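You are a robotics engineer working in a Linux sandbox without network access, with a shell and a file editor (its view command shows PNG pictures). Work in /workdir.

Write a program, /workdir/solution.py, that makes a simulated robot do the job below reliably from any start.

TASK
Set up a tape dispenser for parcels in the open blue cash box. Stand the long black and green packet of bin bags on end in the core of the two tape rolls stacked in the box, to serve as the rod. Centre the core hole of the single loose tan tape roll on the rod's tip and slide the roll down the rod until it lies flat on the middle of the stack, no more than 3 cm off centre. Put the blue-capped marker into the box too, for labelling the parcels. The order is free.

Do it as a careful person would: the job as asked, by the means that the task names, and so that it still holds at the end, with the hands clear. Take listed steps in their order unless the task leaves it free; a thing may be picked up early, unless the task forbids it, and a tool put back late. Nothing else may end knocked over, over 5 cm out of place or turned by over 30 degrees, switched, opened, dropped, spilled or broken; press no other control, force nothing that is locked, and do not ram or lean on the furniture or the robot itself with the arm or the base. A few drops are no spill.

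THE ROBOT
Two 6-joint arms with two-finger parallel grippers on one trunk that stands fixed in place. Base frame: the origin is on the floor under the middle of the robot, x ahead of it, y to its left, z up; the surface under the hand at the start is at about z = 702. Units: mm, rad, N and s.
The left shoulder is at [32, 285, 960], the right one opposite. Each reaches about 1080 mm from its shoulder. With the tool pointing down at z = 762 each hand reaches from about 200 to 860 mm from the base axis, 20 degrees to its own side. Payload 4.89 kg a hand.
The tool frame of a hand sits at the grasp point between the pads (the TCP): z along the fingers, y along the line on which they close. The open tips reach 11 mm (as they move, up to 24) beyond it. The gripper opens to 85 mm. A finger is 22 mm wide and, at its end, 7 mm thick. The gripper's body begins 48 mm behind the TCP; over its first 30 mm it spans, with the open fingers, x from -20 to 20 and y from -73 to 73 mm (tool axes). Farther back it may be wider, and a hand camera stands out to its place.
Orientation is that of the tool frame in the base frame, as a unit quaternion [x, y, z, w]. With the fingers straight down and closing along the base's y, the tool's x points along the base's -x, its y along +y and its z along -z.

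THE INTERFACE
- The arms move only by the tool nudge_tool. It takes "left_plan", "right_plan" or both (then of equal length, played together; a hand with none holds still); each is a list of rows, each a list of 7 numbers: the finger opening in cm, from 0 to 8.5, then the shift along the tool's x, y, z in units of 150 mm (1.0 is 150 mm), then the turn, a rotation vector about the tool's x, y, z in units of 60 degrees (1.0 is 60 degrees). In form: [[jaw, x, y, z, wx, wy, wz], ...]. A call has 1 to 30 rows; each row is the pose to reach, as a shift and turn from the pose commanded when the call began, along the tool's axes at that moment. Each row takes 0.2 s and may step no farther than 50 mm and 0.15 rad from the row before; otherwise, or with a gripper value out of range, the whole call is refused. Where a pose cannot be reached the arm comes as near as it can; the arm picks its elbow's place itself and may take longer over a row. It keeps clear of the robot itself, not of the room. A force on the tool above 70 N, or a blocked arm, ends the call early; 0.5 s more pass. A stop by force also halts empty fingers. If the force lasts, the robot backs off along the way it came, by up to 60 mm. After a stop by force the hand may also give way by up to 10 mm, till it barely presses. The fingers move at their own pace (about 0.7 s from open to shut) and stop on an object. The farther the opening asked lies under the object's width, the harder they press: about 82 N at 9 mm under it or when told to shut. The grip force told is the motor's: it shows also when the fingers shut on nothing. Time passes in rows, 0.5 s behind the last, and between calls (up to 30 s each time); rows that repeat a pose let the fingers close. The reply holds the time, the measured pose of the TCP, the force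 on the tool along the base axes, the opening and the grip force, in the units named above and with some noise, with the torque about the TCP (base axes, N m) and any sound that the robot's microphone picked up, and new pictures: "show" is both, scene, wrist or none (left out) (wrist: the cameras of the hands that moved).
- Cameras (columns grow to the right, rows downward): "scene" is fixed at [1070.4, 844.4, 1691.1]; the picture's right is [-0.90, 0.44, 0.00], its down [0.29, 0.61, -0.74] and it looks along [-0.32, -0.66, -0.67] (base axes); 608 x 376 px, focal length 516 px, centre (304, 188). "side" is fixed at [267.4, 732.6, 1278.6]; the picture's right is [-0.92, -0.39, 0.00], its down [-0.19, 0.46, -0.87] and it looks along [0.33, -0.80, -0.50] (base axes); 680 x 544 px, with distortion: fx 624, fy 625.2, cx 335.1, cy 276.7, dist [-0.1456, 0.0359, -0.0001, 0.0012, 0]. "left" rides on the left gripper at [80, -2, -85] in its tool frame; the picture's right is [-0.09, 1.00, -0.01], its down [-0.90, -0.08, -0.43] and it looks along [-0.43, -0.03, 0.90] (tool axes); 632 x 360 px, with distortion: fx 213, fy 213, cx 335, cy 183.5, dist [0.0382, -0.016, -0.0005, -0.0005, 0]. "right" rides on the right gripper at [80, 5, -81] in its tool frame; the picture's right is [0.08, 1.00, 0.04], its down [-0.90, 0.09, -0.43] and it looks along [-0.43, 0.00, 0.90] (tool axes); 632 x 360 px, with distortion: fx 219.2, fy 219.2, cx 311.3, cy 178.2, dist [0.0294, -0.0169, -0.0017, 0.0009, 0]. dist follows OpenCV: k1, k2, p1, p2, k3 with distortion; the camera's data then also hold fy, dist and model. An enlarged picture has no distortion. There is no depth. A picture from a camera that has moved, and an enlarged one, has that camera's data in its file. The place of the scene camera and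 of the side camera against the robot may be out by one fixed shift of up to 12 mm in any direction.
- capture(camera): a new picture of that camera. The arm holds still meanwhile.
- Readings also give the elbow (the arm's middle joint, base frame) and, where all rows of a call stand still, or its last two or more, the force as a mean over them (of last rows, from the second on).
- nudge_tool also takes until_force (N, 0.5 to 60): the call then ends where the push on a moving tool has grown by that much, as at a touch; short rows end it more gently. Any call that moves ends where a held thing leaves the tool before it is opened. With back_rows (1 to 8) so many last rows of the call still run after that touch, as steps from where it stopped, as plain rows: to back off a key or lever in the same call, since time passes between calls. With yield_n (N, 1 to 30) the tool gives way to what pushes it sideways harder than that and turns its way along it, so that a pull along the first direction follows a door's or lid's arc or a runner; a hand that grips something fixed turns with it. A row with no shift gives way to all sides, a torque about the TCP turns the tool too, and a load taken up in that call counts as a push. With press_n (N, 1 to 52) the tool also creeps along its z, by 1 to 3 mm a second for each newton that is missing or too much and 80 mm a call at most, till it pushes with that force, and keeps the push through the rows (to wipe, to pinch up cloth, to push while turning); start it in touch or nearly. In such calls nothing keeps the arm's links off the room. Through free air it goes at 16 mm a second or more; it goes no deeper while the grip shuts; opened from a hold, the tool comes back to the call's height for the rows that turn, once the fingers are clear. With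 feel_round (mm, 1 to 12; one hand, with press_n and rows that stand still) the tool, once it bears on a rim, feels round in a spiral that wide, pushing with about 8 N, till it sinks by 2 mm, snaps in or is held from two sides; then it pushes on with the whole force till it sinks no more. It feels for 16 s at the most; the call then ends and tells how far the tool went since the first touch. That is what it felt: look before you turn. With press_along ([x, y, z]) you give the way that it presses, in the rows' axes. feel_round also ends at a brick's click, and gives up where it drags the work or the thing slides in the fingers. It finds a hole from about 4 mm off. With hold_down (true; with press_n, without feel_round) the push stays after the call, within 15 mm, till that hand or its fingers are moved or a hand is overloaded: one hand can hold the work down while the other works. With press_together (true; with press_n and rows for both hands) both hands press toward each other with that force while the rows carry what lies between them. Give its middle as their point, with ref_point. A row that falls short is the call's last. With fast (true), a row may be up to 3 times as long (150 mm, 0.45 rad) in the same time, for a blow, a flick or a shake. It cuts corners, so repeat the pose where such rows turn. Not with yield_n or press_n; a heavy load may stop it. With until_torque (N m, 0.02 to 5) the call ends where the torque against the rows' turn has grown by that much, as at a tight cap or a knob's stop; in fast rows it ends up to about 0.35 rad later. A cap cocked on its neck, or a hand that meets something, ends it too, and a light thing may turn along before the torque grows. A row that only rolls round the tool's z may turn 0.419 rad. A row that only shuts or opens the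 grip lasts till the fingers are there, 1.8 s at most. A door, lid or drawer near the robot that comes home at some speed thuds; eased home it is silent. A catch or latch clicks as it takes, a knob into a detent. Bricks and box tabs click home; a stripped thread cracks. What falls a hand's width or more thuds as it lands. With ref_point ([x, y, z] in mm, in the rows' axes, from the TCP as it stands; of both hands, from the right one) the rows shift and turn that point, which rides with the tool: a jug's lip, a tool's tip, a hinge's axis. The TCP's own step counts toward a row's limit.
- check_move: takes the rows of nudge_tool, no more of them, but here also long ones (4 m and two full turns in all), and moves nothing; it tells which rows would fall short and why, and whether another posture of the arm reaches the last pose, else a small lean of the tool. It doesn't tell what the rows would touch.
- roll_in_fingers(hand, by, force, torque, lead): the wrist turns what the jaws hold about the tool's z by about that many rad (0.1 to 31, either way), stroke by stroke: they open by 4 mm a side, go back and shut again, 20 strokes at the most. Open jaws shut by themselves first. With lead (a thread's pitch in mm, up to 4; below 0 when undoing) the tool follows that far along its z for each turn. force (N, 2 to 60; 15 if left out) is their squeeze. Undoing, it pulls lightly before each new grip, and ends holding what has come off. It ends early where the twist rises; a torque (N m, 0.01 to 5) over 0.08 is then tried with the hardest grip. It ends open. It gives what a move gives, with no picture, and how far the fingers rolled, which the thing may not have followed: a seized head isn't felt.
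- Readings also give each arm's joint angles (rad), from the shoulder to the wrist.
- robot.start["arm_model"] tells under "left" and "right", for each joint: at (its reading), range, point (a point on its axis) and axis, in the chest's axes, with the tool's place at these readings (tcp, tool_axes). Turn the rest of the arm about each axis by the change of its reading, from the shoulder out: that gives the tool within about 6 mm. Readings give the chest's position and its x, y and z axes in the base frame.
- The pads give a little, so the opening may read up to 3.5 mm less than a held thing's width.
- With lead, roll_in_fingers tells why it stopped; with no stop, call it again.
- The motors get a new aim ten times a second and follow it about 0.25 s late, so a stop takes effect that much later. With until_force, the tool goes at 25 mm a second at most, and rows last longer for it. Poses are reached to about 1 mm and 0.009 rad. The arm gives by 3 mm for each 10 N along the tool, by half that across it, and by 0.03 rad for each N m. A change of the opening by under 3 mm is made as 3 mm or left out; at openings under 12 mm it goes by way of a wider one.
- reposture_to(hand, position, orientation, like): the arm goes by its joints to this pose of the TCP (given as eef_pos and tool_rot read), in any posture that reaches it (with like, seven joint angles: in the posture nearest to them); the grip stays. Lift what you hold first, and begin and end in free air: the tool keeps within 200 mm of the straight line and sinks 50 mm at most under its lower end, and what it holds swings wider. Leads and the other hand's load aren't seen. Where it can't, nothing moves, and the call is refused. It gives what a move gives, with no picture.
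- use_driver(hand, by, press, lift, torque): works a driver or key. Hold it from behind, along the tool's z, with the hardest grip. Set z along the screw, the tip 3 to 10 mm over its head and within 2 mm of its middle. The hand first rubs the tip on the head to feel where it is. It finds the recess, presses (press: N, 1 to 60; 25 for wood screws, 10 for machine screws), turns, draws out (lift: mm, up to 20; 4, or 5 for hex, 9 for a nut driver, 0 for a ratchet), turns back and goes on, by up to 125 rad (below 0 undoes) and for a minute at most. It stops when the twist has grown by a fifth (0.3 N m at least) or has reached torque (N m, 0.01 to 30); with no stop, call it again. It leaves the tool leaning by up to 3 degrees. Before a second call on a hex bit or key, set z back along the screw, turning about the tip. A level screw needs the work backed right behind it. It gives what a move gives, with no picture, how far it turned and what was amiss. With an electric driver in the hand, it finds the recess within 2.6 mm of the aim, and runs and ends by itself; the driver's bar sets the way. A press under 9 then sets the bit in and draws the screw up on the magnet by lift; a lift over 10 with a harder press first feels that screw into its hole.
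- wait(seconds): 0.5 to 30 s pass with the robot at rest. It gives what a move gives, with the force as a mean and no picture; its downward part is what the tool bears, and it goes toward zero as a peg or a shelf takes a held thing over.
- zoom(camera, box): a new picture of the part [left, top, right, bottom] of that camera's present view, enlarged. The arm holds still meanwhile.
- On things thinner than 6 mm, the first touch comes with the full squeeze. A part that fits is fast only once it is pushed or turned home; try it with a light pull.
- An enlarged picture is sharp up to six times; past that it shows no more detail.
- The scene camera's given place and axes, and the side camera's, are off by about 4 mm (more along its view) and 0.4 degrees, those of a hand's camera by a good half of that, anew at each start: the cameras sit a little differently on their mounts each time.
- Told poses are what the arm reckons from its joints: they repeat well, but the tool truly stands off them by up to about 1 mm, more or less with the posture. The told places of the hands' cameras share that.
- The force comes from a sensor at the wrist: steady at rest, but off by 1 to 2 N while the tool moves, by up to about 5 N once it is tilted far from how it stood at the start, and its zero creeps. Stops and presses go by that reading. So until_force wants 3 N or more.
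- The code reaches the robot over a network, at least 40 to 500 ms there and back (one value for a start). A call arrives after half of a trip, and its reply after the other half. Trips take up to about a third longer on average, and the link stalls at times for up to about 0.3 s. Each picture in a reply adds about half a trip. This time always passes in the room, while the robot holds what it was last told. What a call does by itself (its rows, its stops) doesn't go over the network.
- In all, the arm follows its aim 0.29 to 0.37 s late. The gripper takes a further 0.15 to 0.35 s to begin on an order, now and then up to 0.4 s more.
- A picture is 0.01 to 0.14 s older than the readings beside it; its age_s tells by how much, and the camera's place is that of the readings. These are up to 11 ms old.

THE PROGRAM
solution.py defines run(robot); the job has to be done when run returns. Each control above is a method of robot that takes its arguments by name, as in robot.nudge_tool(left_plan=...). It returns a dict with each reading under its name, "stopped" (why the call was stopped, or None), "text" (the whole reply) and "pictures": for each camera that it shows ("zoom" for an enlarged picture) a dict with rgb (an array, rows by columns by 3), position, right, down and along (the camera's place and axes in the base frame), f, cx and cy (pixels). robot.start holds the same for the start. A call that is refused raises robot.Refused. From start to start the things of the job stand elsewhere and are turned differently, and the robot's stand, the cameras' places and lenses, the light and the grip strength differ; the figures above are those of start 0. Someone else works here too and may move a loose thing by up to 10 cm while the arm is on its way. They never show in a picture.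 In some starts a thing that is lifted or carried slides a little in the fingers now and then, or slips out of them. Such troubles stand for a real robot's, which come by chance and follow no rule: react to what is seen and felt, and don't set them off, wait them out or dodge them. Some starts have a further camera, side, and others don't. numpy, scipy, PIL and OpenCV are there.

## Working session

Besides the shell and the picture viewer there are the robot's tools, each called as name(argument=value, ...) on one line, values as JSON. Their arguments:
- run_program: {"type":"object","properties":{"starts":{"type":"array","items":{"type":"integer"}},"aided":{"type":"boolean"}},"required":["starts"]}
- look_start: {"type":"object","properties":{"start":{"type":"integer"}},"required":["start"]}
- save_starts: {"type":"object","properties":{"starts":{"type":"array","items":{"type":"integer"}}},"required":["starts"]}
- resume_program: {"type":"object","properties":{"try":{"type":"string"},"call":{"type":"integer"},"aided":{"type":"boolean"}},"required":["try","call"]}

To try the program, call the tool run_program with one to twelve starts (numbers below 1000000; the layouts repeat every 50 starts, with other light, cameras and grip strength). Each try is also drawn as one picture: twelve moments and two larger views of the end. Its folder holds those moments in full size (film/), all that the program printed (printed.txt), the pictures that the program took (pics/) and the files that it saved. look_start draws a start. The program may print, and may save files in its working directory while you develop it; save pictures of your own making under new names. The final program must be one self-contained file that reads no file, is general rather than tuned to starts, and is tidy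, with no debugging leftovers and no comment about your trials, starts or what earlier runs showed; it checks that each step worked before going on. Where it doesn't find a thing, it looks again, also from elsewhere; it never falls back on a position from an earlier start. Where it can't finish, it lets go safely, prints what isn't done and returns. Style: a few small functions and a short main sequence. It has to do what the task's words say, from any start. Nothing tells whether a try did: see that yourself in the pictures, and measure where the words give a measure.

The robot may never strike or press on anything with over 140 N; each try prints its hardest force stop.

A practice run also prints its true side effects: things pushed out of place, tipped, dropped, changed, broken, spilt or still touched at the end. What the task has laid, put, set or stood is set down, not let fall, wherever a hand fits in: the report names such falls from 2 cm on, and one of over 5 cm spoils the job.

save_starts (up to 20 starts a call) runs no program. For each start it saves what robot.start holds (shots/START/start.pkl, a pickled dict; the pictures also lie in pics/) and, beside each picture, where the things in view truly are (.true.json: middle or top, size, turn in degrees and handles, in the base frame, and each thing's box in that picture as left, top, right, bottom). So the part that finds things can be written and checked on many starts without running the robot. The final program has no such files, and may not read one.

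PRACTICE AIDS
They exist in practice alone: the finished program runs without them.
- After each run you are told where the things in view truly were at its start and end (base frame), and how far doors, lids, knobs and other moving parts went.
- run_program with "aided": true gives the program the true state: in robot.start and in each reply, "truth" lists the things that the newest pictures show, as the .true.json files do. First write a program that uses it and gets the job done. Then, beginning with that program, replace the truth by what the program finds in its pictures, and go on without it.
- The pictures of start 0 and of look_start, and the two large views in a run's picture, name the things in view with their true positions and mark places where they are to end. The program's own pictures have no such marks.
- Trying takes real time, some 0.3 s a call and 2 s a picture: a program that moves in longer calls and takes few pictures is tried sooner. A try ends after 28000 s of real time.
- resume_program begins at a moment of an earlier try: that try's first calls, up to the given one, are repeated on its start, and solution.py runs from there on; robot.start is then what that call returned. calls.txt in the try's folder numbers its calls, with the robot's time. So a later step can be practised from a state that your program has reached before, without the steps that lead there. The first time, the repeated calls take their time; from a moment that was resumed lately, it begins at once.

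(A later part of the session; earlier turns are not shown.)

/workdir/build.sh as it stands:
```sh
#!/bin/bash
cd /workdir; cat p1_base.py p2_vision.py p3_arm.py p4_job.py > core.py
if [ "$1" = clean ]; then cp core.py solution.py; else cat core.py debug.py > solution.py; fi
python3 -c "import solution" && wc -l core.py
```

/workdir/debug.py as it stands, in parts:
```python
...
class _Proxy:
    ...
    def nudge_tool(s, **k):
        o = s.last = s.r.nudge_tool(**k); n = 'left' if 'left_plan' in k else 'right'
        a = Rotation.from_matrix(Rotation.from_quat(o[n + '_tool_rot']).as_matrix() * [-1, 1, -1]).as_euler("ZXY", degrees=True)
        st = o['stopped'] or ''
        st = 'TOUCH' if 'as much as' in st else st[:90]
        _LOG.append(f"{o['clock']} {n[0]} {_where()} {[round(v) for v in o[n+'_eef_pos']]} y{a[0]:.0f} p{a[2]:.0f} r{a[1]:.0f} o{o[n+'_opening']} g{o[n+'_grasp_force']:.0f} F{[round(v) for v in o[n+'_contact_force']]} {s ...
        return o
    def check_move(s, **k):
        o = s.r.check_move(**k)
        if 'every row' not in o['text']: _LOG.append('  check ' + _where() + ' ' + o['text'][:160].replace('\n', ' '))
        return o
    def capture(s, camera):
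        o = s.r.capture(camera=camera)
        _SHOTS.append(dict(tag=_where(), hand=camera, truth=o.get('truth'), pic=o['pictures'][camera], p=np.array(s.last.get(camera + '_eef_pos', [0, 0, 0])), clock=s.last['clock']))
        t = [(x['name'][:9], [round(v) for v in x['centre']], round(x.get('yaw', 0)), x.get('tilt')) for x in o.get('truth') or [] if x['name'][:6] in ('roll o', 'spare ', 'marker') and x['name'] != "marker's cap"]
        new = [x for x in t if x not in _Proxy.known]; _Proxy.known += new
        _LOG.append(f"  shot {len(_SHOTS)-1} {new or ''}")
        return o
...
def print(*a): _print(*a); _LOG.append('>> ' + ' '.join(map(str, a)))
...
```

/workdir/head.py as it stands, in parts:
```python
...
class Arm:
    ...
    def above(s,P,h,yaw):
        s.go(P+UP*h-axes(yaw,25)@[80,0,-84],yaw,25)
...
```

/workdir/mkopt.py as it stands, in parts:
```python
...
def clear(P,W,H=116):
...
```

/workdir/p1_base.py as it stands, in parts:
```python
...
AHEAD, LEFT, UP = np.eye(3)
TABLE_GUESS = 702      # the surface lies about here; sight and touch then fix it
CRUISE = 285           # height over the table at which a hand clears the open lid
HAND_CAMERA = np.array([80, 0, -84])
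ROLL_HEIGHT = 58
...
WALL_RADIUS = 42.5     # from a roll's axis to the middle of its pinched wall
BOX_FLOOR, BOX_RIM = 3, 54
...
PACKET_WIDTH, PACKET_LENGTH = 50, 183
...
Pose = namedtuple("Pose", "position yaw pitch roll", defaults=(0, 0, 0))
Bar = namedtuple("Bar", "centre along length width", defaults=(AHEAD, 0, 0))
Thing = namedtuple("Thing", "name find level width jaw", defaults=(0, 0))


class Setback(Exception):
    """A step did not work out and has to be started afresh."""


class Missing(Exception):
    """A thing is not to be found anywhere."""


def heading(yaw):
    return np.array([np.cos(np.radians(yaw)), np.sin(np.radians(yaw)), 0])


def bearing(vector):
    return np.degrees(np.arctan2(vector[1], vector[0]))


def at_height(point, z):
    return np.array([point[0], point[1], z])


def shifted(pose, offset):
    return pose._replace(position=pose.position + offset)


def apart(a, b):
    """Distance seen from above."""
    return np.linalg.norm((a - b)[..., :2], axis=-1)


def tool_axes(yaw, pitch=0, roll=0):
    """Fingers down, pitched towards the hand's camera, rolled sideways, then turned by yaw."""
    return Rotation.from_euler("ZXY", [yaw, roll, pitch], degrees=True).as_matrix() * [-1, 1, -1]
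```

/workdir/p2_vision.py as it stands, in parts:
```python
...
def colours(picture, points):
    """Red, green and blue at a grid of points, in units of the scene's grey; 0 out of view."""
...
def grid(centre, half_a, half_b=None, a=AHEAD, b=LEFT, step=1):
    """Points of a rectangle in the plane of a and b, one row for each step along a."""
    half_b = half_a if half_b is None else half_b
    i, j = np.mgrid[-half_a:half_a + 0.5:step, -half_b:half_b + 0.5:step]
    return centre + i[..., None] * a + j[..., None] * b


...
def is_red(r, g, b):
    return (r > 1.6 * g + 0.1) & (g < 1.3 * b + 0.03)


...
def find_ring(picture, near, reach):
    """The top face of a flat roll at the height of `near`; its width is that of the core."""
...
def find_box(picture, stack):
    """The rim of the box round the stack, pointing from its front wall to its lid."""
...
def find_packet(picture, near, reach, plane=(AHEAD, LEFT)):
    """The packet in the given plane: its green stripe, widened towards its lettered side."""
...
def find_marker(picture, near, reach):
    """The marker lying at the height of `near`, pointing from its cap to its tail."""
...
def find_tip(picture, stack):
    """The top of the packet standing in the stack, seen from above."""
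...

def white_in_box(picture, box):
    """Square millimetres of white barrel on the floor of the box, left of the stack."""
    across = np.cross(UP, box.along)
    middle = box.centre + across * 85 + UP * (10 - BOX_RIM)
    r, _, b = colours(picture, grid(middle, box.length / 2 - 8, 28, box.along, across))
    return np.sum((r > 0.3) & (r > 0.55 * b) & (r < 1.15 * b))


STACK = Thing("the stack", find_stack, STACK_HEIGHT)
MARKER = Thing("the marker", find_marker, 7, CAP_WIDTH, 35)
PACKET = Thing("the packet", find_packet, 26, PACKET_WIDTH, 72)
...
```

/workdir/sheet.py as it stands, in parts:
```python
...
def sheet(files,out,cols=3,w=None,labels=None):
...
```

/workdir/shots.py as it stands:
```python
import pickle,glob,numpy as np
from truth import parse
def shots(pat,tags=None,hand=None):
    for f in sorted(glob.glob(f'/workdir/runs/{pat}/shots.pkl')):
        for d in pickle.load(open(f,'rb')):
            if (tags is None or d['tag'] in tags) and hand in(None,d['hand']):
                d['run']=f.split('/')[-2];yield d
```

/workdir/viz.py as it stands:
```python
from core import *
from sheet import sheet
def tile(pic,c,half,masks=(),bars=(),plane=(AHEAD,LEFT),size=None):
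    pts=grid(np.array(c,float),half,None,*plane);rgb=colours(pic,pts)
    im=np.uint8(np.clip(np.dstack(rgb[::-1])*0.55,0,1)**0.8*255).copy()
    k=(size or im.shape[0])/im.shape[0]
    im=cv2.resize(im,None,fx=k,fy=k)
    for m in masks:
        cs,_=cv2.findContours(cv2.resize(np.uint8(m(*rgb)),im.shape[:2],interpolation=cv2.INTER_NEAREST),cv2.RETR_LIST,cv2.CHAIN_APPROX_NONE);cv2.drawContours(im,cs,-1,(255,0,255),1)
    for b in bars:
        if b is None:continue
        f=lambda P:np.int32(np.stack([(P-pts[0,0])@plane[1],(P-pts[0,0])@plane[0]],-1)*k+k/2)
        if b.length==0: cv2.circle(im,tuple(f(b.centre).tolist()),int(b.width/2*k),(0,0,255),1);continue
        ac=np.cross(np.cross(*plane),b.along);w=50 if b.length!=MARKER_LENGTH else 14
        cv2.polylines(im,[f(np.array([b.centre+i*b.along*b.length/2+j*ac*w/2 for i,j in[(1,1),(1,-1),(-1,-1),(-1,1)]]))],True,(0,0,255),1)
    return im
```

View /workdir/my/show.png

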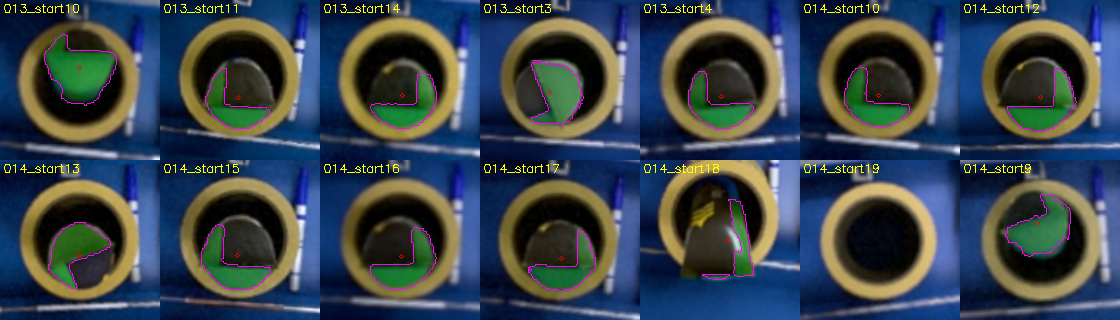

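```bash
cd /workdir && cat > p3_arm.py <<'EOF'


# ---------------------------------------------------------------- moving

class Arm:
    """One hand, steered by poses in the base frame."""

    def __init__(self, robot, name):
        self.robot, self.name, self.state = robot, name, robot.start
        self.side = 1 if name == "left" else -1
        self.jaw, self.yaw = 85, 0
        self.held_width = 0
        self.trail = []         # the poses passed with the held thing; empty for an empty hand

    def reading(self, key):
        return np.array(self.state[f"{self.name}_{key}"])

    def pose(self):
        axes = Rotation.from_quat(self.reading("tool_rot")).as_matrix() * [-1, 1, -1]
        yaw, roll, pitch = Rotation.from_matrix(axes).as_euler("ZXY", degrees=True)
        self.yaw += (yaw - self.yaw + 180) % 360 - 180
        return Pose(self.reading("eef_pos"), self.yaw, pitch, roll)

    def look(self):
        return self.robot.capture(camera=self.name)["pictures"][self.name]

    def rows(self, goal, step, turn_step=7):
        """A straight way to the goal that starts and ends softly."""
        now = self.pose()
        back = tool_axes(*now[1:]).T
        shift, turn = back @ (goal.position - now.position), np.subtract(goal[1:], now[1:])
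        steps = max(np.linalg.norm(shift) / step, np.linalg.norm(turn) / turn_step)
        rows = []
        for part in np.sin(np.linspace(0, np.pi / 2, int(1.6 * steps) + 2)[1:]) ** 2:
            turned = Rotation.from_matrix(back @ tool_axes(*(now[1:] + part * turn)))
            rows.append([self.jaw / 10, *part * shift / 150, *turned.as_rotvec(degrees=True) / 60])
        return rows

    def reaches(self, goal):
        reply = self.robot.check_move(**{f"{self.name}_plan": self.rows(goal, 100, 30)})
        return "every row is in reach" in reply["text"]

    def play(self, rows, **options):
        """Runs some rows and tells whether a touch that was asked for ended them."""
        self.state = self.robot.nudge_tool(**{f"{self.name}_plan": rows}, **options)
        stopped = self.state["stopped"] or ""
        if self.trail:
            self.trail.append(self.pose())
            if "left the tool" in stopped or self.reading("opening") < self.held_width - 4:
                self.trail = []
                raise Setback("the load slipped out of the fingers")
        if stopped and "as much as was asked" not in stopped:
            raise Setback(stopped)
        return bool(stopped)

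    def move(self, goal, step=40, **options):
        """Goes straight to a pose and tells whether it touched something on the way."""
        for _ in range(0, len(self.rows(goal, step)), 30):
            if self.play(self.rows(goal, step)[:30], **options):
                return True
        if np.linalg.norm(self.pose().position - goal.position) > 12:
            raise Setback("the hand fell short")
        return False

    def rise(self, z):
        """Goes straight up to a height, or as far as the arm reaches."""
        missing = z - self.pose().position[2]
        if missing > 5:
            self.play(self.rows(shifted(self.pose(), UP * missing), 30))

    def creep(self, goal):
        """Goes slowly through a tight place, where nothing should be touched."""
        if self.move(goal, step=15, until_force=6):
            raise Setback("something is in the way")

    def touch_down(self, goal):
        """Sinks till the hand or its load meets the ground, which is about at the goal."""
        self.creep(shifted(goal, UP * 22))
        if not self.move(shifted(goal, UP * -18), step=2.2, until_force=4):
            raise Setback("there is no ground where it should be")

    def set_jaw(self, opening):
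        self.jaw, self.trail = opening, []
        self.play([[opening / 10, 0, 0, 0, 0, 0, 0]] * 2)

    def grip(self, width):
        before = self.jaw
        self.set_jaw(width - 9)
        self.held_width = self.reading("opening")
        if abs(self.held_width - width) > 6:
            self.set_jaw(before)
            raise Setback("the fingers missed")
        self.trail = [self.pose()]

    def put_back(self):
        """Takes the held thing back the way it came and sets it down."""
        origin, *way = self.trail
        for pose in reversed(way):
            self.move(pose)
        self.move(shifted(origin, UP * -5), step=5, until_force=4)
        self.set_jaw(self.held_width + 15)
EOF
cat > p4_job.py <<'EOF'


def clearance(pose, jaw, tops):
    """Least distance between the hand and upright columns, given by their top points."""
    levels = [(11, jaw / 2 + 8, 22), (11, jaw / 2 + 14, 12), (11, jaw / 2 + 14, -10),
              (13, jaw / 2 + 32, -22), (14, 70, -70), (38, 38, -100), (45, 45, -170), (55, 55, -240)]
    outline = [(i * x, j * y, z) for x, y, z in levels for i in (-1, 1) for j in (-1, 0, 1)]
    outline += [(x, y, -85) for x in (-55, 63, 97) for y in (-20, 20)]
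    hand = pose.position + outline @ tool_axes(*pose[1:]).T
    return np.maximum(cdist(hand[:, :2], tops[:, :2]) - 3, hand[:, 2:] - tops[:, 2]).min()


def footprint(bar):
    return grid(bar.centre, bar.length / 2, bar.width / 2, bar.along, bar.across, 5).reshape(-1, 3)


def marker_grasp(centre, along):
    """The fingertips take the marker near its rear end, with the hand leaning back."""
    angles = bearing(along), -15
    return Pose(centre - along * 39 - tool_axes(*angles)[:, 2] * 20, *angles)


def packet_grasps(packet):
    """Near one end, so that the other can go down to the floor of the box."""
    yaws = sorted(bearing(packet.along) + np.arange(-360, 361, 180), key=abs)[:3]
    return [Pose(packet.centre + heading(yaw) * (143 - packet.length / 2) + UP * 6, yaw, 28, roll)
            for roll in (0, 15, -15) for yaw in yaws]


def plain_grasps(bar, z, rolls):
    """From straight above, anywhere along a lying thing."""
    return [Pose(at_height(bar.centre + bar.along * offset, z), bearing(way * bar.along), 0, roll)
            for roll in rolls for offset in (0, 18, -18, 36, -36, 54, -54) for way in (1, -1)]


def roll_grasp(top, pitch, yaw=-90):
    """One finger in the core and one outside pinch the wall."""
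    return Pose(top - heading(yaw + 90) * WALL_RADIUS - UP * 2, yaw, pitch)


# ---------------------------------------------------------------- finding and picking up

class Bench:
    """Both hands, and what they have seen of the table."""

    def __init__(self, robot):
        self.left, self.right = Arm(robot, "left"), Arm(robot, "right")
        self.table = TABLE_GUESS
        self.stack = self.box = self.tip = None
        self.seen = {}          # where each thing was seen last
        self.clutter = np.empty((0, 3))
        self.failed = []        # grasps that have not worked

    def look_down(self, arm, spot):
        """A picture from as nearly straight above a spot as the empty hand reaches."""
        arm.rise(self.table + CRUISE)
        arm.jaw = 85
        for back, *angles in (0, 0, 20), (0, 0, 10), (0, 90 * arm.side, 20), (80, 0, 0), (280, 0, -20):
            camera = at_height(spot, self.table + 405) - AHEAD * back
            pose = Pose(camera - tool_axes(*angles) @ HAND_CAMERA, *angles)
            if arm.reaches(pose):
                break
        arm.move(pose)
        return arm.look()

    def search(self, arm, thing):
        """Looks where the thing was last, then over the table, till it is seen from right above."""
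        spots = [np.array([x, arm.side * y, 0]) for x in (660, 500, 820) for y in (280, 520, 40)]
        for spot in ([self.seen[thing].centre] if thing in self.seen else []) + spots:
            for _ in range(3):
                picture = self.look_down(arm, spot)
                found = thing.find(picture, at_height(spot, self.table + thing.level), 300)
                if not found:
                    break
                if apart(found.centre, spot) < 30:
                    self.seen[thing] = found
                    return found, picture
                spot = found.centre
        raise Missing(f"{thing.name} is nowhere to be seen")

    def survey_box(self):
        ring, picture = self.search(self.left, STACK)
        self.stack, self.box = ring.centre, find_box(picture, ring.centre)
        self.tip = find_tip(picture, self.stack)

    def watch(self):
        """The left hand stands aside, with its camera on the stack."""
        self.left.move(Pose(self.stack + [0, 235, 215], -90, -40))

    def stand_by(self, yaw=0, pitch=0, height=CRUISE):
        """The right hand stands beside the box, with room to turn."""
        self.right.rise(self.table + height)
        self.right.move(Pose(at_height(self.stack - [40, 320, 0], self.table + height), yaw, pitch))

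    def obstacles(self, thing):
        """The tops of all that may stand near a thing."""
        box = self.box
        bars = [box, Bar(box.centre + box.along * 115 + UP * 175, box.along, 65, box.width),
                Bar(box.centre - box.along * 95, box.along, 40, 30)]    # with its lid and its key
        if PACKET in self.seen and thing is not PACKET:
            packet = self.seen[PACKET]
            bars.append(packet._replace(centre=packet.centre + UP * PACKET.level, width=PACKET_WIDTH))
        rims = [[self.seen[other].centre + heading(yaw) * 48 for yaw in range(0, 360, 6)]
                for other in (STACK, ROLL) if other in self.seen and other is not thing]
        return np.vstack([self.clutter, *map(footprint, bars), *rims])

    def choose(self, arm, thing, grasps, least_room):
        """The first grasp in reach that leaves ample room round the hand, or else the roomiest."""
        tops = self.obstacles(thing)
        rooms = [min(clearance(grasp, thing.jaw, tops), 10) for grasp in grasps]
        for room, grasp in sorted(zip(rooms, grasps), key=lambda pair: -pair[0]):
            failed = any(apart(grasp.position, old.position) < 6 and np.allclose(grasp[1:], old[1:], atol=8)
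                         for old in self.failed)
            if room >= least_room and not failed and arm.reaches(shifted(grasp, UP * 150)):
                return grasp
        return None

    def check_place(self, arm, thing):
        """Raises if the thing is seen to have moved, and tells whether it is seen at all."""
        before = self.seen[thing]
        found = thing.find(arm.look(), before.centre, 110)
        if found and apart(found.centre, before.centre) > 20:
            self.seen[thing] = found
            raise Setback(f"{thing.name} has been moved")
        return bool(found)

    def take(self, arm, thing, grasp):
        """Goes down to a grasp in stages, looking again at each, and grips."""
        if not grasp:
            raise Missing(f"{thing.name} lies where the hand cannot take it")
        self.failed.append(grasp)
        arm.move(shifted(grasp, UP * 150))
        if not self.check_place(arm, thing):
            raise Setback(f"{thing.name} is out of sight")
        arm.move(shifted(grasp, UP * 75))
        self.check_place(arm, thing)
        arm.set_jaw(thing.jaw)
        if thing is MARKER:
            arm.touch_down(grasp)
            arm.move(shifted(arm.pose(), UP * 1.5))
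        else:
            arm.creep(grasp)
        self.check_place(arm, thing)
        arm.grip(thing.width)
        self.failed.pop()

    def move_clear(self, arm, thing):
        """Takes a hemmed-in thing wherever the fingers fit and lays it down in the open."""
        bar, tops = self.seen[thing], self.obstacles(thing)
        z, rolls = (self.table + 24, [0]) if thing is MARKER else (self.table + 36, [0, 15, -15])
        shifts = [at_height(self.stack + self.box.along * x + self.box.across * arm.side * y - bar.centre, 0)
                  for y in range(220, 480, 25) for x in (-20, -60, 20)]

        def room(shift):
            return min(25, *(clearance(shifted(g, shift), thing.jaw, tops) for g in plain_grasps(bar, z, [0])))

        shift = max(shifts, key=room)
        self.take(arm, thing, self.choose(arm, thing, plain_grasps(bar, z, rolls), -np.inf))
        grasp = arm.pose()
        arm.move(shifted(grasp, UP * 85))
        arm.move(shifted(grasp, UP * 85 + shift))
        arm.touch_down(shifted(grasp, shift))
        arm.set_jaw(thing.jaw)
        self.seen[thing] = bar._replace(centre=bar.centre + shift)

    def pick(self, arm, thing, grasps):
        """Grips a thing by one of the grasps and tells by which."""
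        grasp = self.choose(arm, thing, grasps, -np.inf if thing is ROLL else 2)
        if not grasp and thing is not ROLL:
            self.move_clear(arm, thing)
            raise Setback(f"{thing.name} had to be laid in the open first")
        self.take(arm, thing, grasp)
        return grasp

    def free_hands(self):
        """Puts back what is still in a hand and lifts both hands clear."""
        for arm in self.left, self.right:
            if arm.trail:
                arm.put_back()
            arm.rise(self.table + CRUISE)


# ---------------------------------------------------------------- the job

def marker_is_in(bench):
    bench.survey_box()
    picture = bench.look_down(bench.left, bench.stack + bench.box.across * 90)
    return white_in_box(picture, bench.box) > 150


def stow_marker(bench):
    """Lays the marker on the floor of the box, left of the stack."""
    arm, box = bench.left, bench.box
    marker, picture = bench.search(arm, MARKER)
    bench.clutter = find_stapler(picture, marker.centre)
    bench.pick(arm, MARKER, [marker_grasp(marker.centre, way * marker.along) for way in (1, -1)])
    bench.table = arm.pose().position[2] - 26     # the fingertips are just over the table
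    spot = box.centre + box.across * (65 + (bench.stack - box.centre) @ box.across)
    goal = marker_grasp(at_height(spot, bench.table + BOX_FLOOR + MARKER.level), box.along)
    arm.rise(bench.table + 115)
    arm.move(shifted(goal, UP * 90 + box.across * 170))
    arm.move(shifted(goal, UP * 80 + box.across * 10))
    arm.creep(shifted(goal, UP * 50))
    arm.touch_down(goal)
    arm.set_jaw(20)
    arm.move(shifted(goal, UP * 60), step=20)
    arm.move(shifted(goal, UP * 170 + box.across * 20))


def rod_stands(bench):
    if bench.stack is not None:
        bench.stand_by()
    bench.survey_box()
    bench.watch()
    return bench.tip is not None


def fetch_packet(bench):
    """Takes the packet and brings it upright over the stack."""
    arm = bench.right
    if ROLL not in bench.seen:
        bench.search(arm, ROLL)
    packet, _ = bench.search(arm, PACKET)
    grasp = bench.pick(arm, PACKET, packet_grasps(packet))
    bench.stand_by(grasp.yaw, grasp.pitch, 120)
    bench.stand_by(0, grasp.pitch, 120)
    arm.move(Pose(bench.stack + [-10, -230, 140], 0, -35))
    arm.move(Pose(bench.stack + [-6, 0, 180], 0, grasp.pitch - 90))


def gauge_packet(bench):
    """The held packet's foot in the tool's frame, the pitch that sets it upright, and the
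    side to which it tips over its end seam."""
    hand, picture = bench.right.pose(), bench.left.look()
    ring = find_ring(picture, bench.stack, 25)
    held = find_packet(picture, hand.position - UP * 55, 40, (AHEAD, UP))
    if not ring or not held or apart(ring.centre, bench.stack) > 18:
        raise Setback("the packet is not to be seen over the stack")
    down = held.along * -np.sign(held.along[2])
    foot = held.centre + down * (held.length / 2 + 6) + AHEAD * (bench.stack - ring.centre) - hand.position
    if not 128 < np.linalg.norm(foot) < 180 or down[2] > -0.9:
        raise Setback("the packet sits badly in the fingers")
    seams_show = held.length > 176
    upright = hand.pitch + np.degrees(np.arcsin(down[0]))
    return foot @ tool_axes(*hand[1:]), upright, -LEFT if seams_show else AHEAD


def stand_rod(bench):
    """The packet stands on a thin seam, so it is leant on the core before it is let go."""
    arm = bench.right
    fetch_packet(bench)
    foot, upright, side = gauge_packet(bench)

    def foot_at(depth, aside=0, lean=0):
        angles = 0, upright + lean * side[0], -lean * side[1]
        return Pose(bench.stack - UP * depth + side * aside - tool_axes(*angles) @ foot, *angles)

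    arm.move(foot_at(-15))
    arm.creep(foot_at(94))
    arm.touch_down(foot_at(2 * ROLL_HEIGHT, aside=4.5, lean=3.8))
    for extra in 3.5, 8, 24:
        arm.set_jaw(arm.held_width + extra)
    arm.move(shifted(arm.pose(), tool_axes(0, upright)[:, 2] * -70), step=20)
    del bench.seen[PACKET]


def roll_is_on(bench):
    bench.stand_by()
    top = find_ring(bench.look_down(bench.left, bench.stack), bench.stack + UP * ROLL_HEIGHT, 40)
    return bool(top) and apart(top.centre, bench.stack) < 25


def thread_roll(bench):
    """Centres the roll on the rod's tip and slides it down onto the stack."""
    arm = bench.right
    if not rod_stands(bench):
        raise Missing("the rod no longer stands in the stack")
    over = bench.tip + UP * (ROLL_HEIGHT + 25)
    pitch = next((p for p in (0, 10) if arm.reaches(roll_grasp(over, p))), 20)
    roll, _ = bench.search(arm, ROLL)
    yaws = sorted(range(-150, 180, 30), key=lambda yaw: abs(yaw + 89))
    pitch = bench.pick(arm, ROLL, [roll_grasp(roll.centre, p, yaw) for p in (pitch, 25) for yaw in yaws]).pitch
    beside = bench.stack - [10, 225, 0]
    if roll.centre[1] < beside[1]:
        arm.rise(beside[2])
        arm.move(roll_grasp(beside, pitch))
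    arm.rise(over[2])
    arm.move(roll_grasp(over, pitch))
    lean = at_height(bench.tip - bench.stack, 0)
    arm.creep(roll_grasp(bench.stack + 0.8 * lean + UP * (ROLL_HEIGHT + 35), pitch))
    arm.touch_down(roll_grasp(bench.stack + 0.5 * lean + UP * ROLL_HEIGHT, pitch))
    arm.set_jaw(21)
    arm.move(shifted(arm.pose(), UP * 80), step=20)


def carry_out(bench, is_done, step, tries=20):
    """Repeats a step till its result is seen, and tells whether it is."""
    for tries_left in range(tries, -1, -1):
        try:
            bench.free_hands()
            if is_done(bench):
                return True
            if tries_left:
                step(bench)
        except (Setback, bench.left.robot.Refused) as trouble:
            print("Setback:", trouble)
        except Missing as trouble:
            print("Giving up:", trouble)
            break
    return False


def run(robot):
    bench = Bench(robot)
    if not carry_out(bench, marker_is_in, stow_marker):
        print("Not done: the marker is not in the box.")
    if not carry_out(bench, rod_stands, stand_rod):
        print("Not done: the packet does not stand in the stack, and the roll is not on it.")
    elif not carry_out(bench, roll_is_on, thread_roll):
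        print("Not done: the roll does not lie on the stack.")
EOF
python3 - <<'EOF'
s=open('p1_base.py').read()
s=s.replace('''Bar = namedtuple("Bar", "centre along length width", defaults=(AHEAD, 0, 0))
''','')
s=s.replace('''class Setback(''','''class Bar(namedtuple("Bar", "centre along length width", defaults=(AHEAD, 0, 0))):
    """Where an oblong thing lies."""

    @property
    def across(self):
        return np.cross(UP, self.along)


class Setback(''')
s=s.replace("A thing is not to be found anywhere.","A thing cannot be found or taken, so that trying again is of no use.")
open('p1_base.py','w').write(s)
s=open('p2_vision.py').read()
s=s.replace('''    across = np.cross(UP, box.along)
    middle = box.centre + across * 85''','''    middle = box.centre + box.across * 85''').replace("box.along, across))","box.along, box.across))")
s=s.replace('''def white_in_box(''','''def find_stapler(picture, near):
    """Points on the top of the stapler, which has a red arm over a slightly longer base."""
    points = grid(near + UP * 58, 250, step=5)
    arm = ndimage.binary_closing(ndimage.binary_opening(is_red(*colours(picture, points))), iterations=3)
    return points[ndimage.binary_dilation(arm)]


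def white_in_box(''')
s=s.replace("CAP_WIDTH, 35)","CAP_WIDTH, 30)")
open('p2_vision.py','w').write(s)
EOF
./build.sh
python3 - <<'EOF'
from viz import *
from shots import shots
ims=[];lab=[];seen=set()
for d in shots('01[34]*',hand='left'):
    r=d['run'][4:]
    if 'stow_marker/search' in d['tag'] and r not in seen:
        name,a=d['calls'][0];m=find_marker(d['pic'],*a)
        if m and apart(m.centre,a[0])<30:
            seen.add(r);P=find_stapler(d['pic'],m.centre);im=tile(d['pic'],m.centre+UP*58,250,size=180)
            for p in P: q=((p-m.centre)[:2]+250)*180/501;im[int(q[0]),int(q[1])]=(255,255,0)
            ims.append(im);lab.append(r)
sheet(ims,'my/show.png',7,labels=lab)
EOF
```

```text
691 core.py
```

View /workdir/my/show.png

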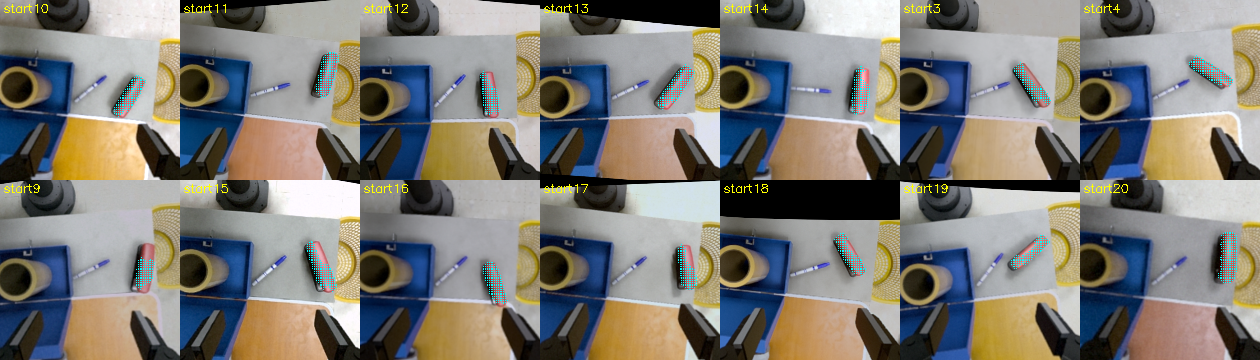

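```bash
cd /workdir && cat build.sh && cat p1_base.py p2_vision.py
```

```text
#!/bin/bash
cd /workdir; cat p1_base.py p2_vision.py p3_arm.py p4_job.py > core.py
if [ "$1" = clean ]; then cp core.py solution.py; else cat core.py debug.py > solution.py; fi
python3 -c "import solution" && wc -l core.py
"""Sets up a tape dispenser in the cash box.

The left hand lays the marker in the box and then serves as a camera. The right hand stands the
packet of bin bags in the stacked rolls and slides the loose roll down over it.
Lengths are in mm, angles in degrees, forces in N.
"""
from collections import namedtuple

import cv2
import numpy as np
from scipy import ndimage
from scipy.spatial.distance import cdist
from scipy.spatial.transform import Rotation

AHEAD, LEFT, UP = np.eye(3)
TABLE_GUESS = 702      # the surface lies about here; sight and touch then fix it
CRUISE = 285           # height over the table at which a hand clears the open lid
HAND_CAMERA = np.array([80, 0, -84])
ROLL_HEIGHT = 58
TAPE_RADIUS = 39.5     # where the tan tape meets the dark core
WALL_RADIUS = 42.5     # from a roll's axis to the middle of its pinched wall
BOX_FLOOR, BOX_RIM = 3, 54
STACK_HEIGHT = BOX_FLOOR + 2 * ROLL_HEIGHT
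PACKET_WIDTH, PACKET_LENGTH = 50, 183
CAP_WIDTH, CAP_LENGTH, MARKER_LENGTH = 13.5, 43, 138

Pose = namedtuple("Pose", "position yaw pitch roll", defaults=(0, 0, 0))
Thing = namedtuple("Thing", "name find level width jaw", defaults=(0, 0))


class Bar(namedtuple("Bar", "centre along length width", defaults=(AHEAD, 0, 0))):
    """Where an oblong thing lies."""

    @property
    def across(self):
        return np.cross(UP, self.along)


class Setback(Exception):
    """A step did not work out and has to be started afresh."""


class Missing(Exception):
    """A thing cannot be found or taken, so that trying again is of no use."""


def heading(yaw):
    return np.array([np.cos(np.radians(yaw)), np.sin(np.radians(yaw)), 0])


def bearing(vector):
    return np.degrees(np.arctan2(vector[1], vector[0]))


def at_height(point, z):
    return np.array([point[0], point[1], z])


def shifted(pose, offset):
    return pose._replace(position=pose.position + offset)


def apart(a, b):
    """Distance seen from above."""
    return np.linalg.norm((a - b)[..., :2], axis=-1)


def tool_axes(yaw, pitch=0, roll=0):
    """Fingers down, pitched towards the hand's camera, rolled sideways, then turned by yaw."""
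    return Rotation.from_euler("ZXY", [yaw, roll, pitch], degrees=True).as_matrix() * [-1, 1, -1]


# ---------------------------------------------------------------- seeing

def colours(picture, points):
    """Red, green and blue at a grid of points, in units of the scene's grey; 0 out of view."""
    rgb = picture["rgb"].astype(np.float32)
    few = rgb[::4, ::4].reshape(-1, 3)
    greys = few[(few.min(1) > 45) & (few.max(1) < 1.5 * few.min(1))]
    rgb /= np.median(greys, axis=0) if len(greys) else 128
    rays = points - picture["position"]
    depth = np.maximum(rays @ picture["along"], 1)
    x, y = rays @ picture["right"] / depth, rays @ picture["down"] / depth
    k1, k2, p1, p2, k3 = picture.get("dist", np.zeros(5))
    r2 = np.minimum(x * x + y * y, 3)
    gain = 1 + r2 * (k1 + r2 * (k2 + r2 * k3))
    x, y = (x * gain + 2 * p1 * x * y + p2 * (r2 + 2 * x * x),
            y * gain + 2 * p2 * x * y + p1 * (r2 + 2 * y * y))
    columns = picture["cx"] + picture["f"] * x - 0.5
    rows = picture["cy"] + picture.get("fy", picture["f"]) * y - 0.5
    return cv2.split(cv2.remap(rgb, np.float32(columns), np.float32(rows), cv2.INTER_LINEAR))


def grid(centre, half_a, half_b=None, a=AHEAD, b=LEFT, step=1):
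    """Points of a rectangle in the plane of a and b, one row for each step along a."""
    half_b = half_a if half_b is None else half_b
    i, j = np.mgrid[-half_a:half_a + 0.5:step, -half_b:half_b + 0.5:step]
    return centre + i[..., None] * a + j[..., None] * b


def is_green(r, g, b):
    return g > 1.25 * np.maximum(r, b) + 0.06


def is_blue(r, g, b):
    return (b > 1.5 * r + 0.1) & (b > 1.1 * g)


def is_tan(r, g, b):
    return (np.minimum(r, g) > 1.15 * b + 0.05) & (r < 1.7 * g)


def is_red(r, g, b):
    return (r > 1.6 * g + 0.1) & (g < 1.3 * b + 0.03)


def patches(mask, smallest):
    """The connected patches of a mask as lists of (row, column), largest first."""
    labels, _ = ndimage.label(mask)
    sizes = np.bincount(labels.ravel())[1:]
    return [np.argwhere(labels == k + 1) for k in np.argsort(-sizes)[:40] if sizes[k] >= smallest]


def enclose(cells, points):
    """The rectangle round some cells of a grid that follows their long, straight edges."""
    def sharpness(yaw):
        offsets = 4 * cells @ heading(yaw + 90)[:2]
        profile = np.pad(np.bincount(np.int32(offsets - offsets.min())), 20).astype(float)
        return np.sum(ndimage.gaussian_filter1d(profile, 6, order=1) ** 2)

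    rough = bearing(np.linalg.eigh(np.cov(cells.T))[1][:, 1])
    yaw = max(rough + np.arange(-6, 6, 0.2), key=sharpness)
    sides = np.array([heading(yaw), heading(yaw + 90)])[:, :2]
    along, across = sides @ cells.T
    slices = [across[along // 4 == k] for k in np.unique(along // 4)]
    low = np.array([along.min(), np.median([part.min() for part in slices])])
    high = np.array([along.max(), np.median([part.max() for part in slices])])
    sides = sides @ (np.array([points[1, 0], points[0, 1]]) - points[0, 0])
    return Bar(points[0, 0] + (low + high) / 2 @ sides, sides[0], *(high - low + 1))


def fit_ring(picture, centre):
    """Middle and radius of the circle where core and tape meet, and the share of it in view."""
    spokes = np.array([heading(angle) for angle in range(0, 360, 5)])
    radii = np.arange(-6, 6, 0.25) + TAPE_RADIUS
    r, g, b = colours(picture, centre + spokes[:, None] * radii[:, None])
    rise = ndimage.gaussian_filter1d(r + g, 3, axis=1, order=1, mode="nearest")
    edge, clear = radii[rise.argmax(1)], rise.max(1) > 0.015
    design, good = np.c_[spokes[:, :2], np.ones(len(spokes))], clear
    for tolerance in (4, 2, 1, 1):
        fit = np.linalg.lstsq(design[good], edge[good], rcond=None)[0]
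        good = clear & (abs(design @ fit - edge) < tolerance)
    return centre + at_height(fit, 0), fit[2], good.mean()


def find_ring(picture, near, reach):
    """The top face of a flat roll at the height of `near`; its width is that of the core."""
    points = grid(near, reach + 50)
    r, g, b = colours(picture, points)
    slope = np.array(np.gradient(cv2.GaussianBlur(np.log(r + g + 0.3), (0, 0), 1.5)))
    slope /= np.hypot(*slope) + 0.02
    offsets = np.mgrid[-48:49, -48:49]
    radius = np.hypot(*offsets)
    edge, face = abs(radius - TAPE_RADIUS) < 1.5, abs(radius - TAPE_RADIUS - 5) < 2
    score = sum(cv2.filter2D(s, -1, edge * o / TAPE_RADIUS) for s, o in zip(slope, offsets))
    score *= cv2.filter2D(np.float32(is_tan(r, g, b)), -1, face / face.sum()) > 0.4
    if score.max() < 0.4 * edge.sum():
        return None
    centre, radius, share = fit_ring(picture, points.reshape(-1, 3)[score.argmax()])
    if share < 0.5 or abs(radius - TAPE_RADIUS) > 3:
        return None
    return Bar(centre, width=2 * radius)


def find_box(picture, stack):
    """The rim of the box round the stack, pointing from its front wall to its lid."""
    points = grid(stack + UP * (BOX_RIM - STACK_HEIGHT) - AHEAD * 60, 90, 180)
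    body = is_blue(*colours(picture, points)) | (apart(points, stack) < 70)
    body = ndimage.binary_opening(ndimage.binary_fill_holes(body), iterations=10)
    inside = points[tuple(patches(body, 1)[0].T)]
    middle = inside.mean(0)

    def walls(yaw):
        """How far the front, left and right walls lie from the middle."""
        ways = np.array([heading(yaw + turn) for turn in (180, 90, -90)])
        return np.percentile((inside - middle) @ ways.T, 99.7, axis=0) + 1

    yaw = min(np.arange(-25, 25, 0.5), key=lambda yaw: walls(yaw).sum())
    front, left, right = walls(yaw)
    width, depth = left + right, 0.66 * (left + right)
    centre = middle + heading(yaw) * (depth / 2 - front) + heading(yaw + 90) * (left - right) / 2
    plausible = 210 < width < 275 and apart(centre, stack) < 35
    return Bar(centre, heading(yaw), depth, width) if plausible else None


def find_packet(picture, near, reach, plane=(AHEAD, LEFT)):
    """The packet in the given plane: its green stripe, widened towards its lettered side."""
    points = grid(near, reach + 100, None, *plane)
    green = patches(ndimage.binary_opening(is_green(*colours(picture, points))), 50)
    if not green or len(green[0]) < 150:
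        return None
    parts = [part for part in green if cdist(part[::20], green[0][::20]).min() < 60]
    stripe = enclose(np.vstack(parts), points)
    across = np.cross(np.cross(*plane), stripe.along)
    spare = max(PACKET_WIDTH - stripe.width, 0) / 2

    def lettering(side):
        middle = stripe.centre + side * across * PACKET_WIDTH / 2
        reds = colours(picture, grid(middle, 70, spare, stripe.along, across, 2))[0]
        return np.abs(np.diff(np.log(reds + 0.2), axis=0)).mean()

    return stripe._replace(centre=stripe.centre + max(1, -1, key=lettering) * spare * across)


def find_marker(picture, near, reach):
    """The marker lying at the height of `near`, pointing from its cap to its tail."""
    points = grid(near, reach + 80)
    for cells in patches(ndimage.binary_opening(is_blue(*colours(picture, points)), iterations=2), 250):
        cap = enclose(cells, points)
        if not (30 < cap.length < 75 and 8 < cap.width < 24):
            continue

        def barrel(yaw):
            """How well a white line with blue rings runs this way from the cap."""
            strip = grid(cap.centre + heading(yaw) * 62, 30, 12, heading(yaw), heading(yaw + 90))
            r, _, b = colours(picture, strip)
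            profile = (2 * b - r).mean(0)
            return profile[7:18].mean() - profile[[0, 1, -2, -1]].mean()

        yaw = max(bearing(cap.along) + np.r_[-10:11, 170:191], key=barrel)
        if barrel(yaw) > 0.1:
            centre = cap.centre + heading(yaw) * (MARKER_LENGTH - cap.length) / 2
            return Bar(centre, heading(yaw), MARKER_LENGTH, cap.width)
    return None


def find_tip(picture, stack):
    """The top of the packet standing in the stack, seen from above."""
    points = grid(stack + UP * 50, 60)
    green = ndimage.binary_opening(is_green(*colours(picture, points)))
    if green.sum() < 400:
        return None
    centre, radius = cv2.minEnclosingCircle(np.float32(points[green][:, :2]))
    return at_height(centre, stack[2] + PACKET_LENGTH - 2 * ROLL_HEIGHT) if radius < 40 else None



def find_stack(picture, near, reach):
    ring = find_ring(picture, near, reach)
    return ring if ring and find_box(picture, ring.centre) else None


def find_stapler(picture, near):
    """Points on the top of the stapler, which has a red arm over a slightly longer base."""
    points = grid(near + UP * 58, 250, step=5)
    arm = ndimage.binary_closing(ndimage.binary_opening(is_red(*colours(picture, points))), iterations=3)
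    return points[ndimage.binary_dilation(arm)]


def white_in_box(picture, box):
    """Square millimetres of white barrel on the floor of the box, left of the stack."""
    middle = box.centre + box.across * 85 + UP * (10 - BOX_RIM)
    r, _, b = colours(picture, grid(middle, box.length / 2 - 8, 28, box.along, box.across))
    return np.sum((r > 0.3) & (r > 0.55 * b) & (r < 1.15 * b))


STACK = Thing("the stack", find_stack, STACK_HEIGHT)
MARKER = Thing("the marker", find_marker, 7, CAP_WIDTH, 30)
PACKET = Thing("the packet", find_packet, 26, PACKET_WIDTH, 72)
ROLL = Thing("the roll", find_ring, ROLL_HEIGHT, 14, 40)
```

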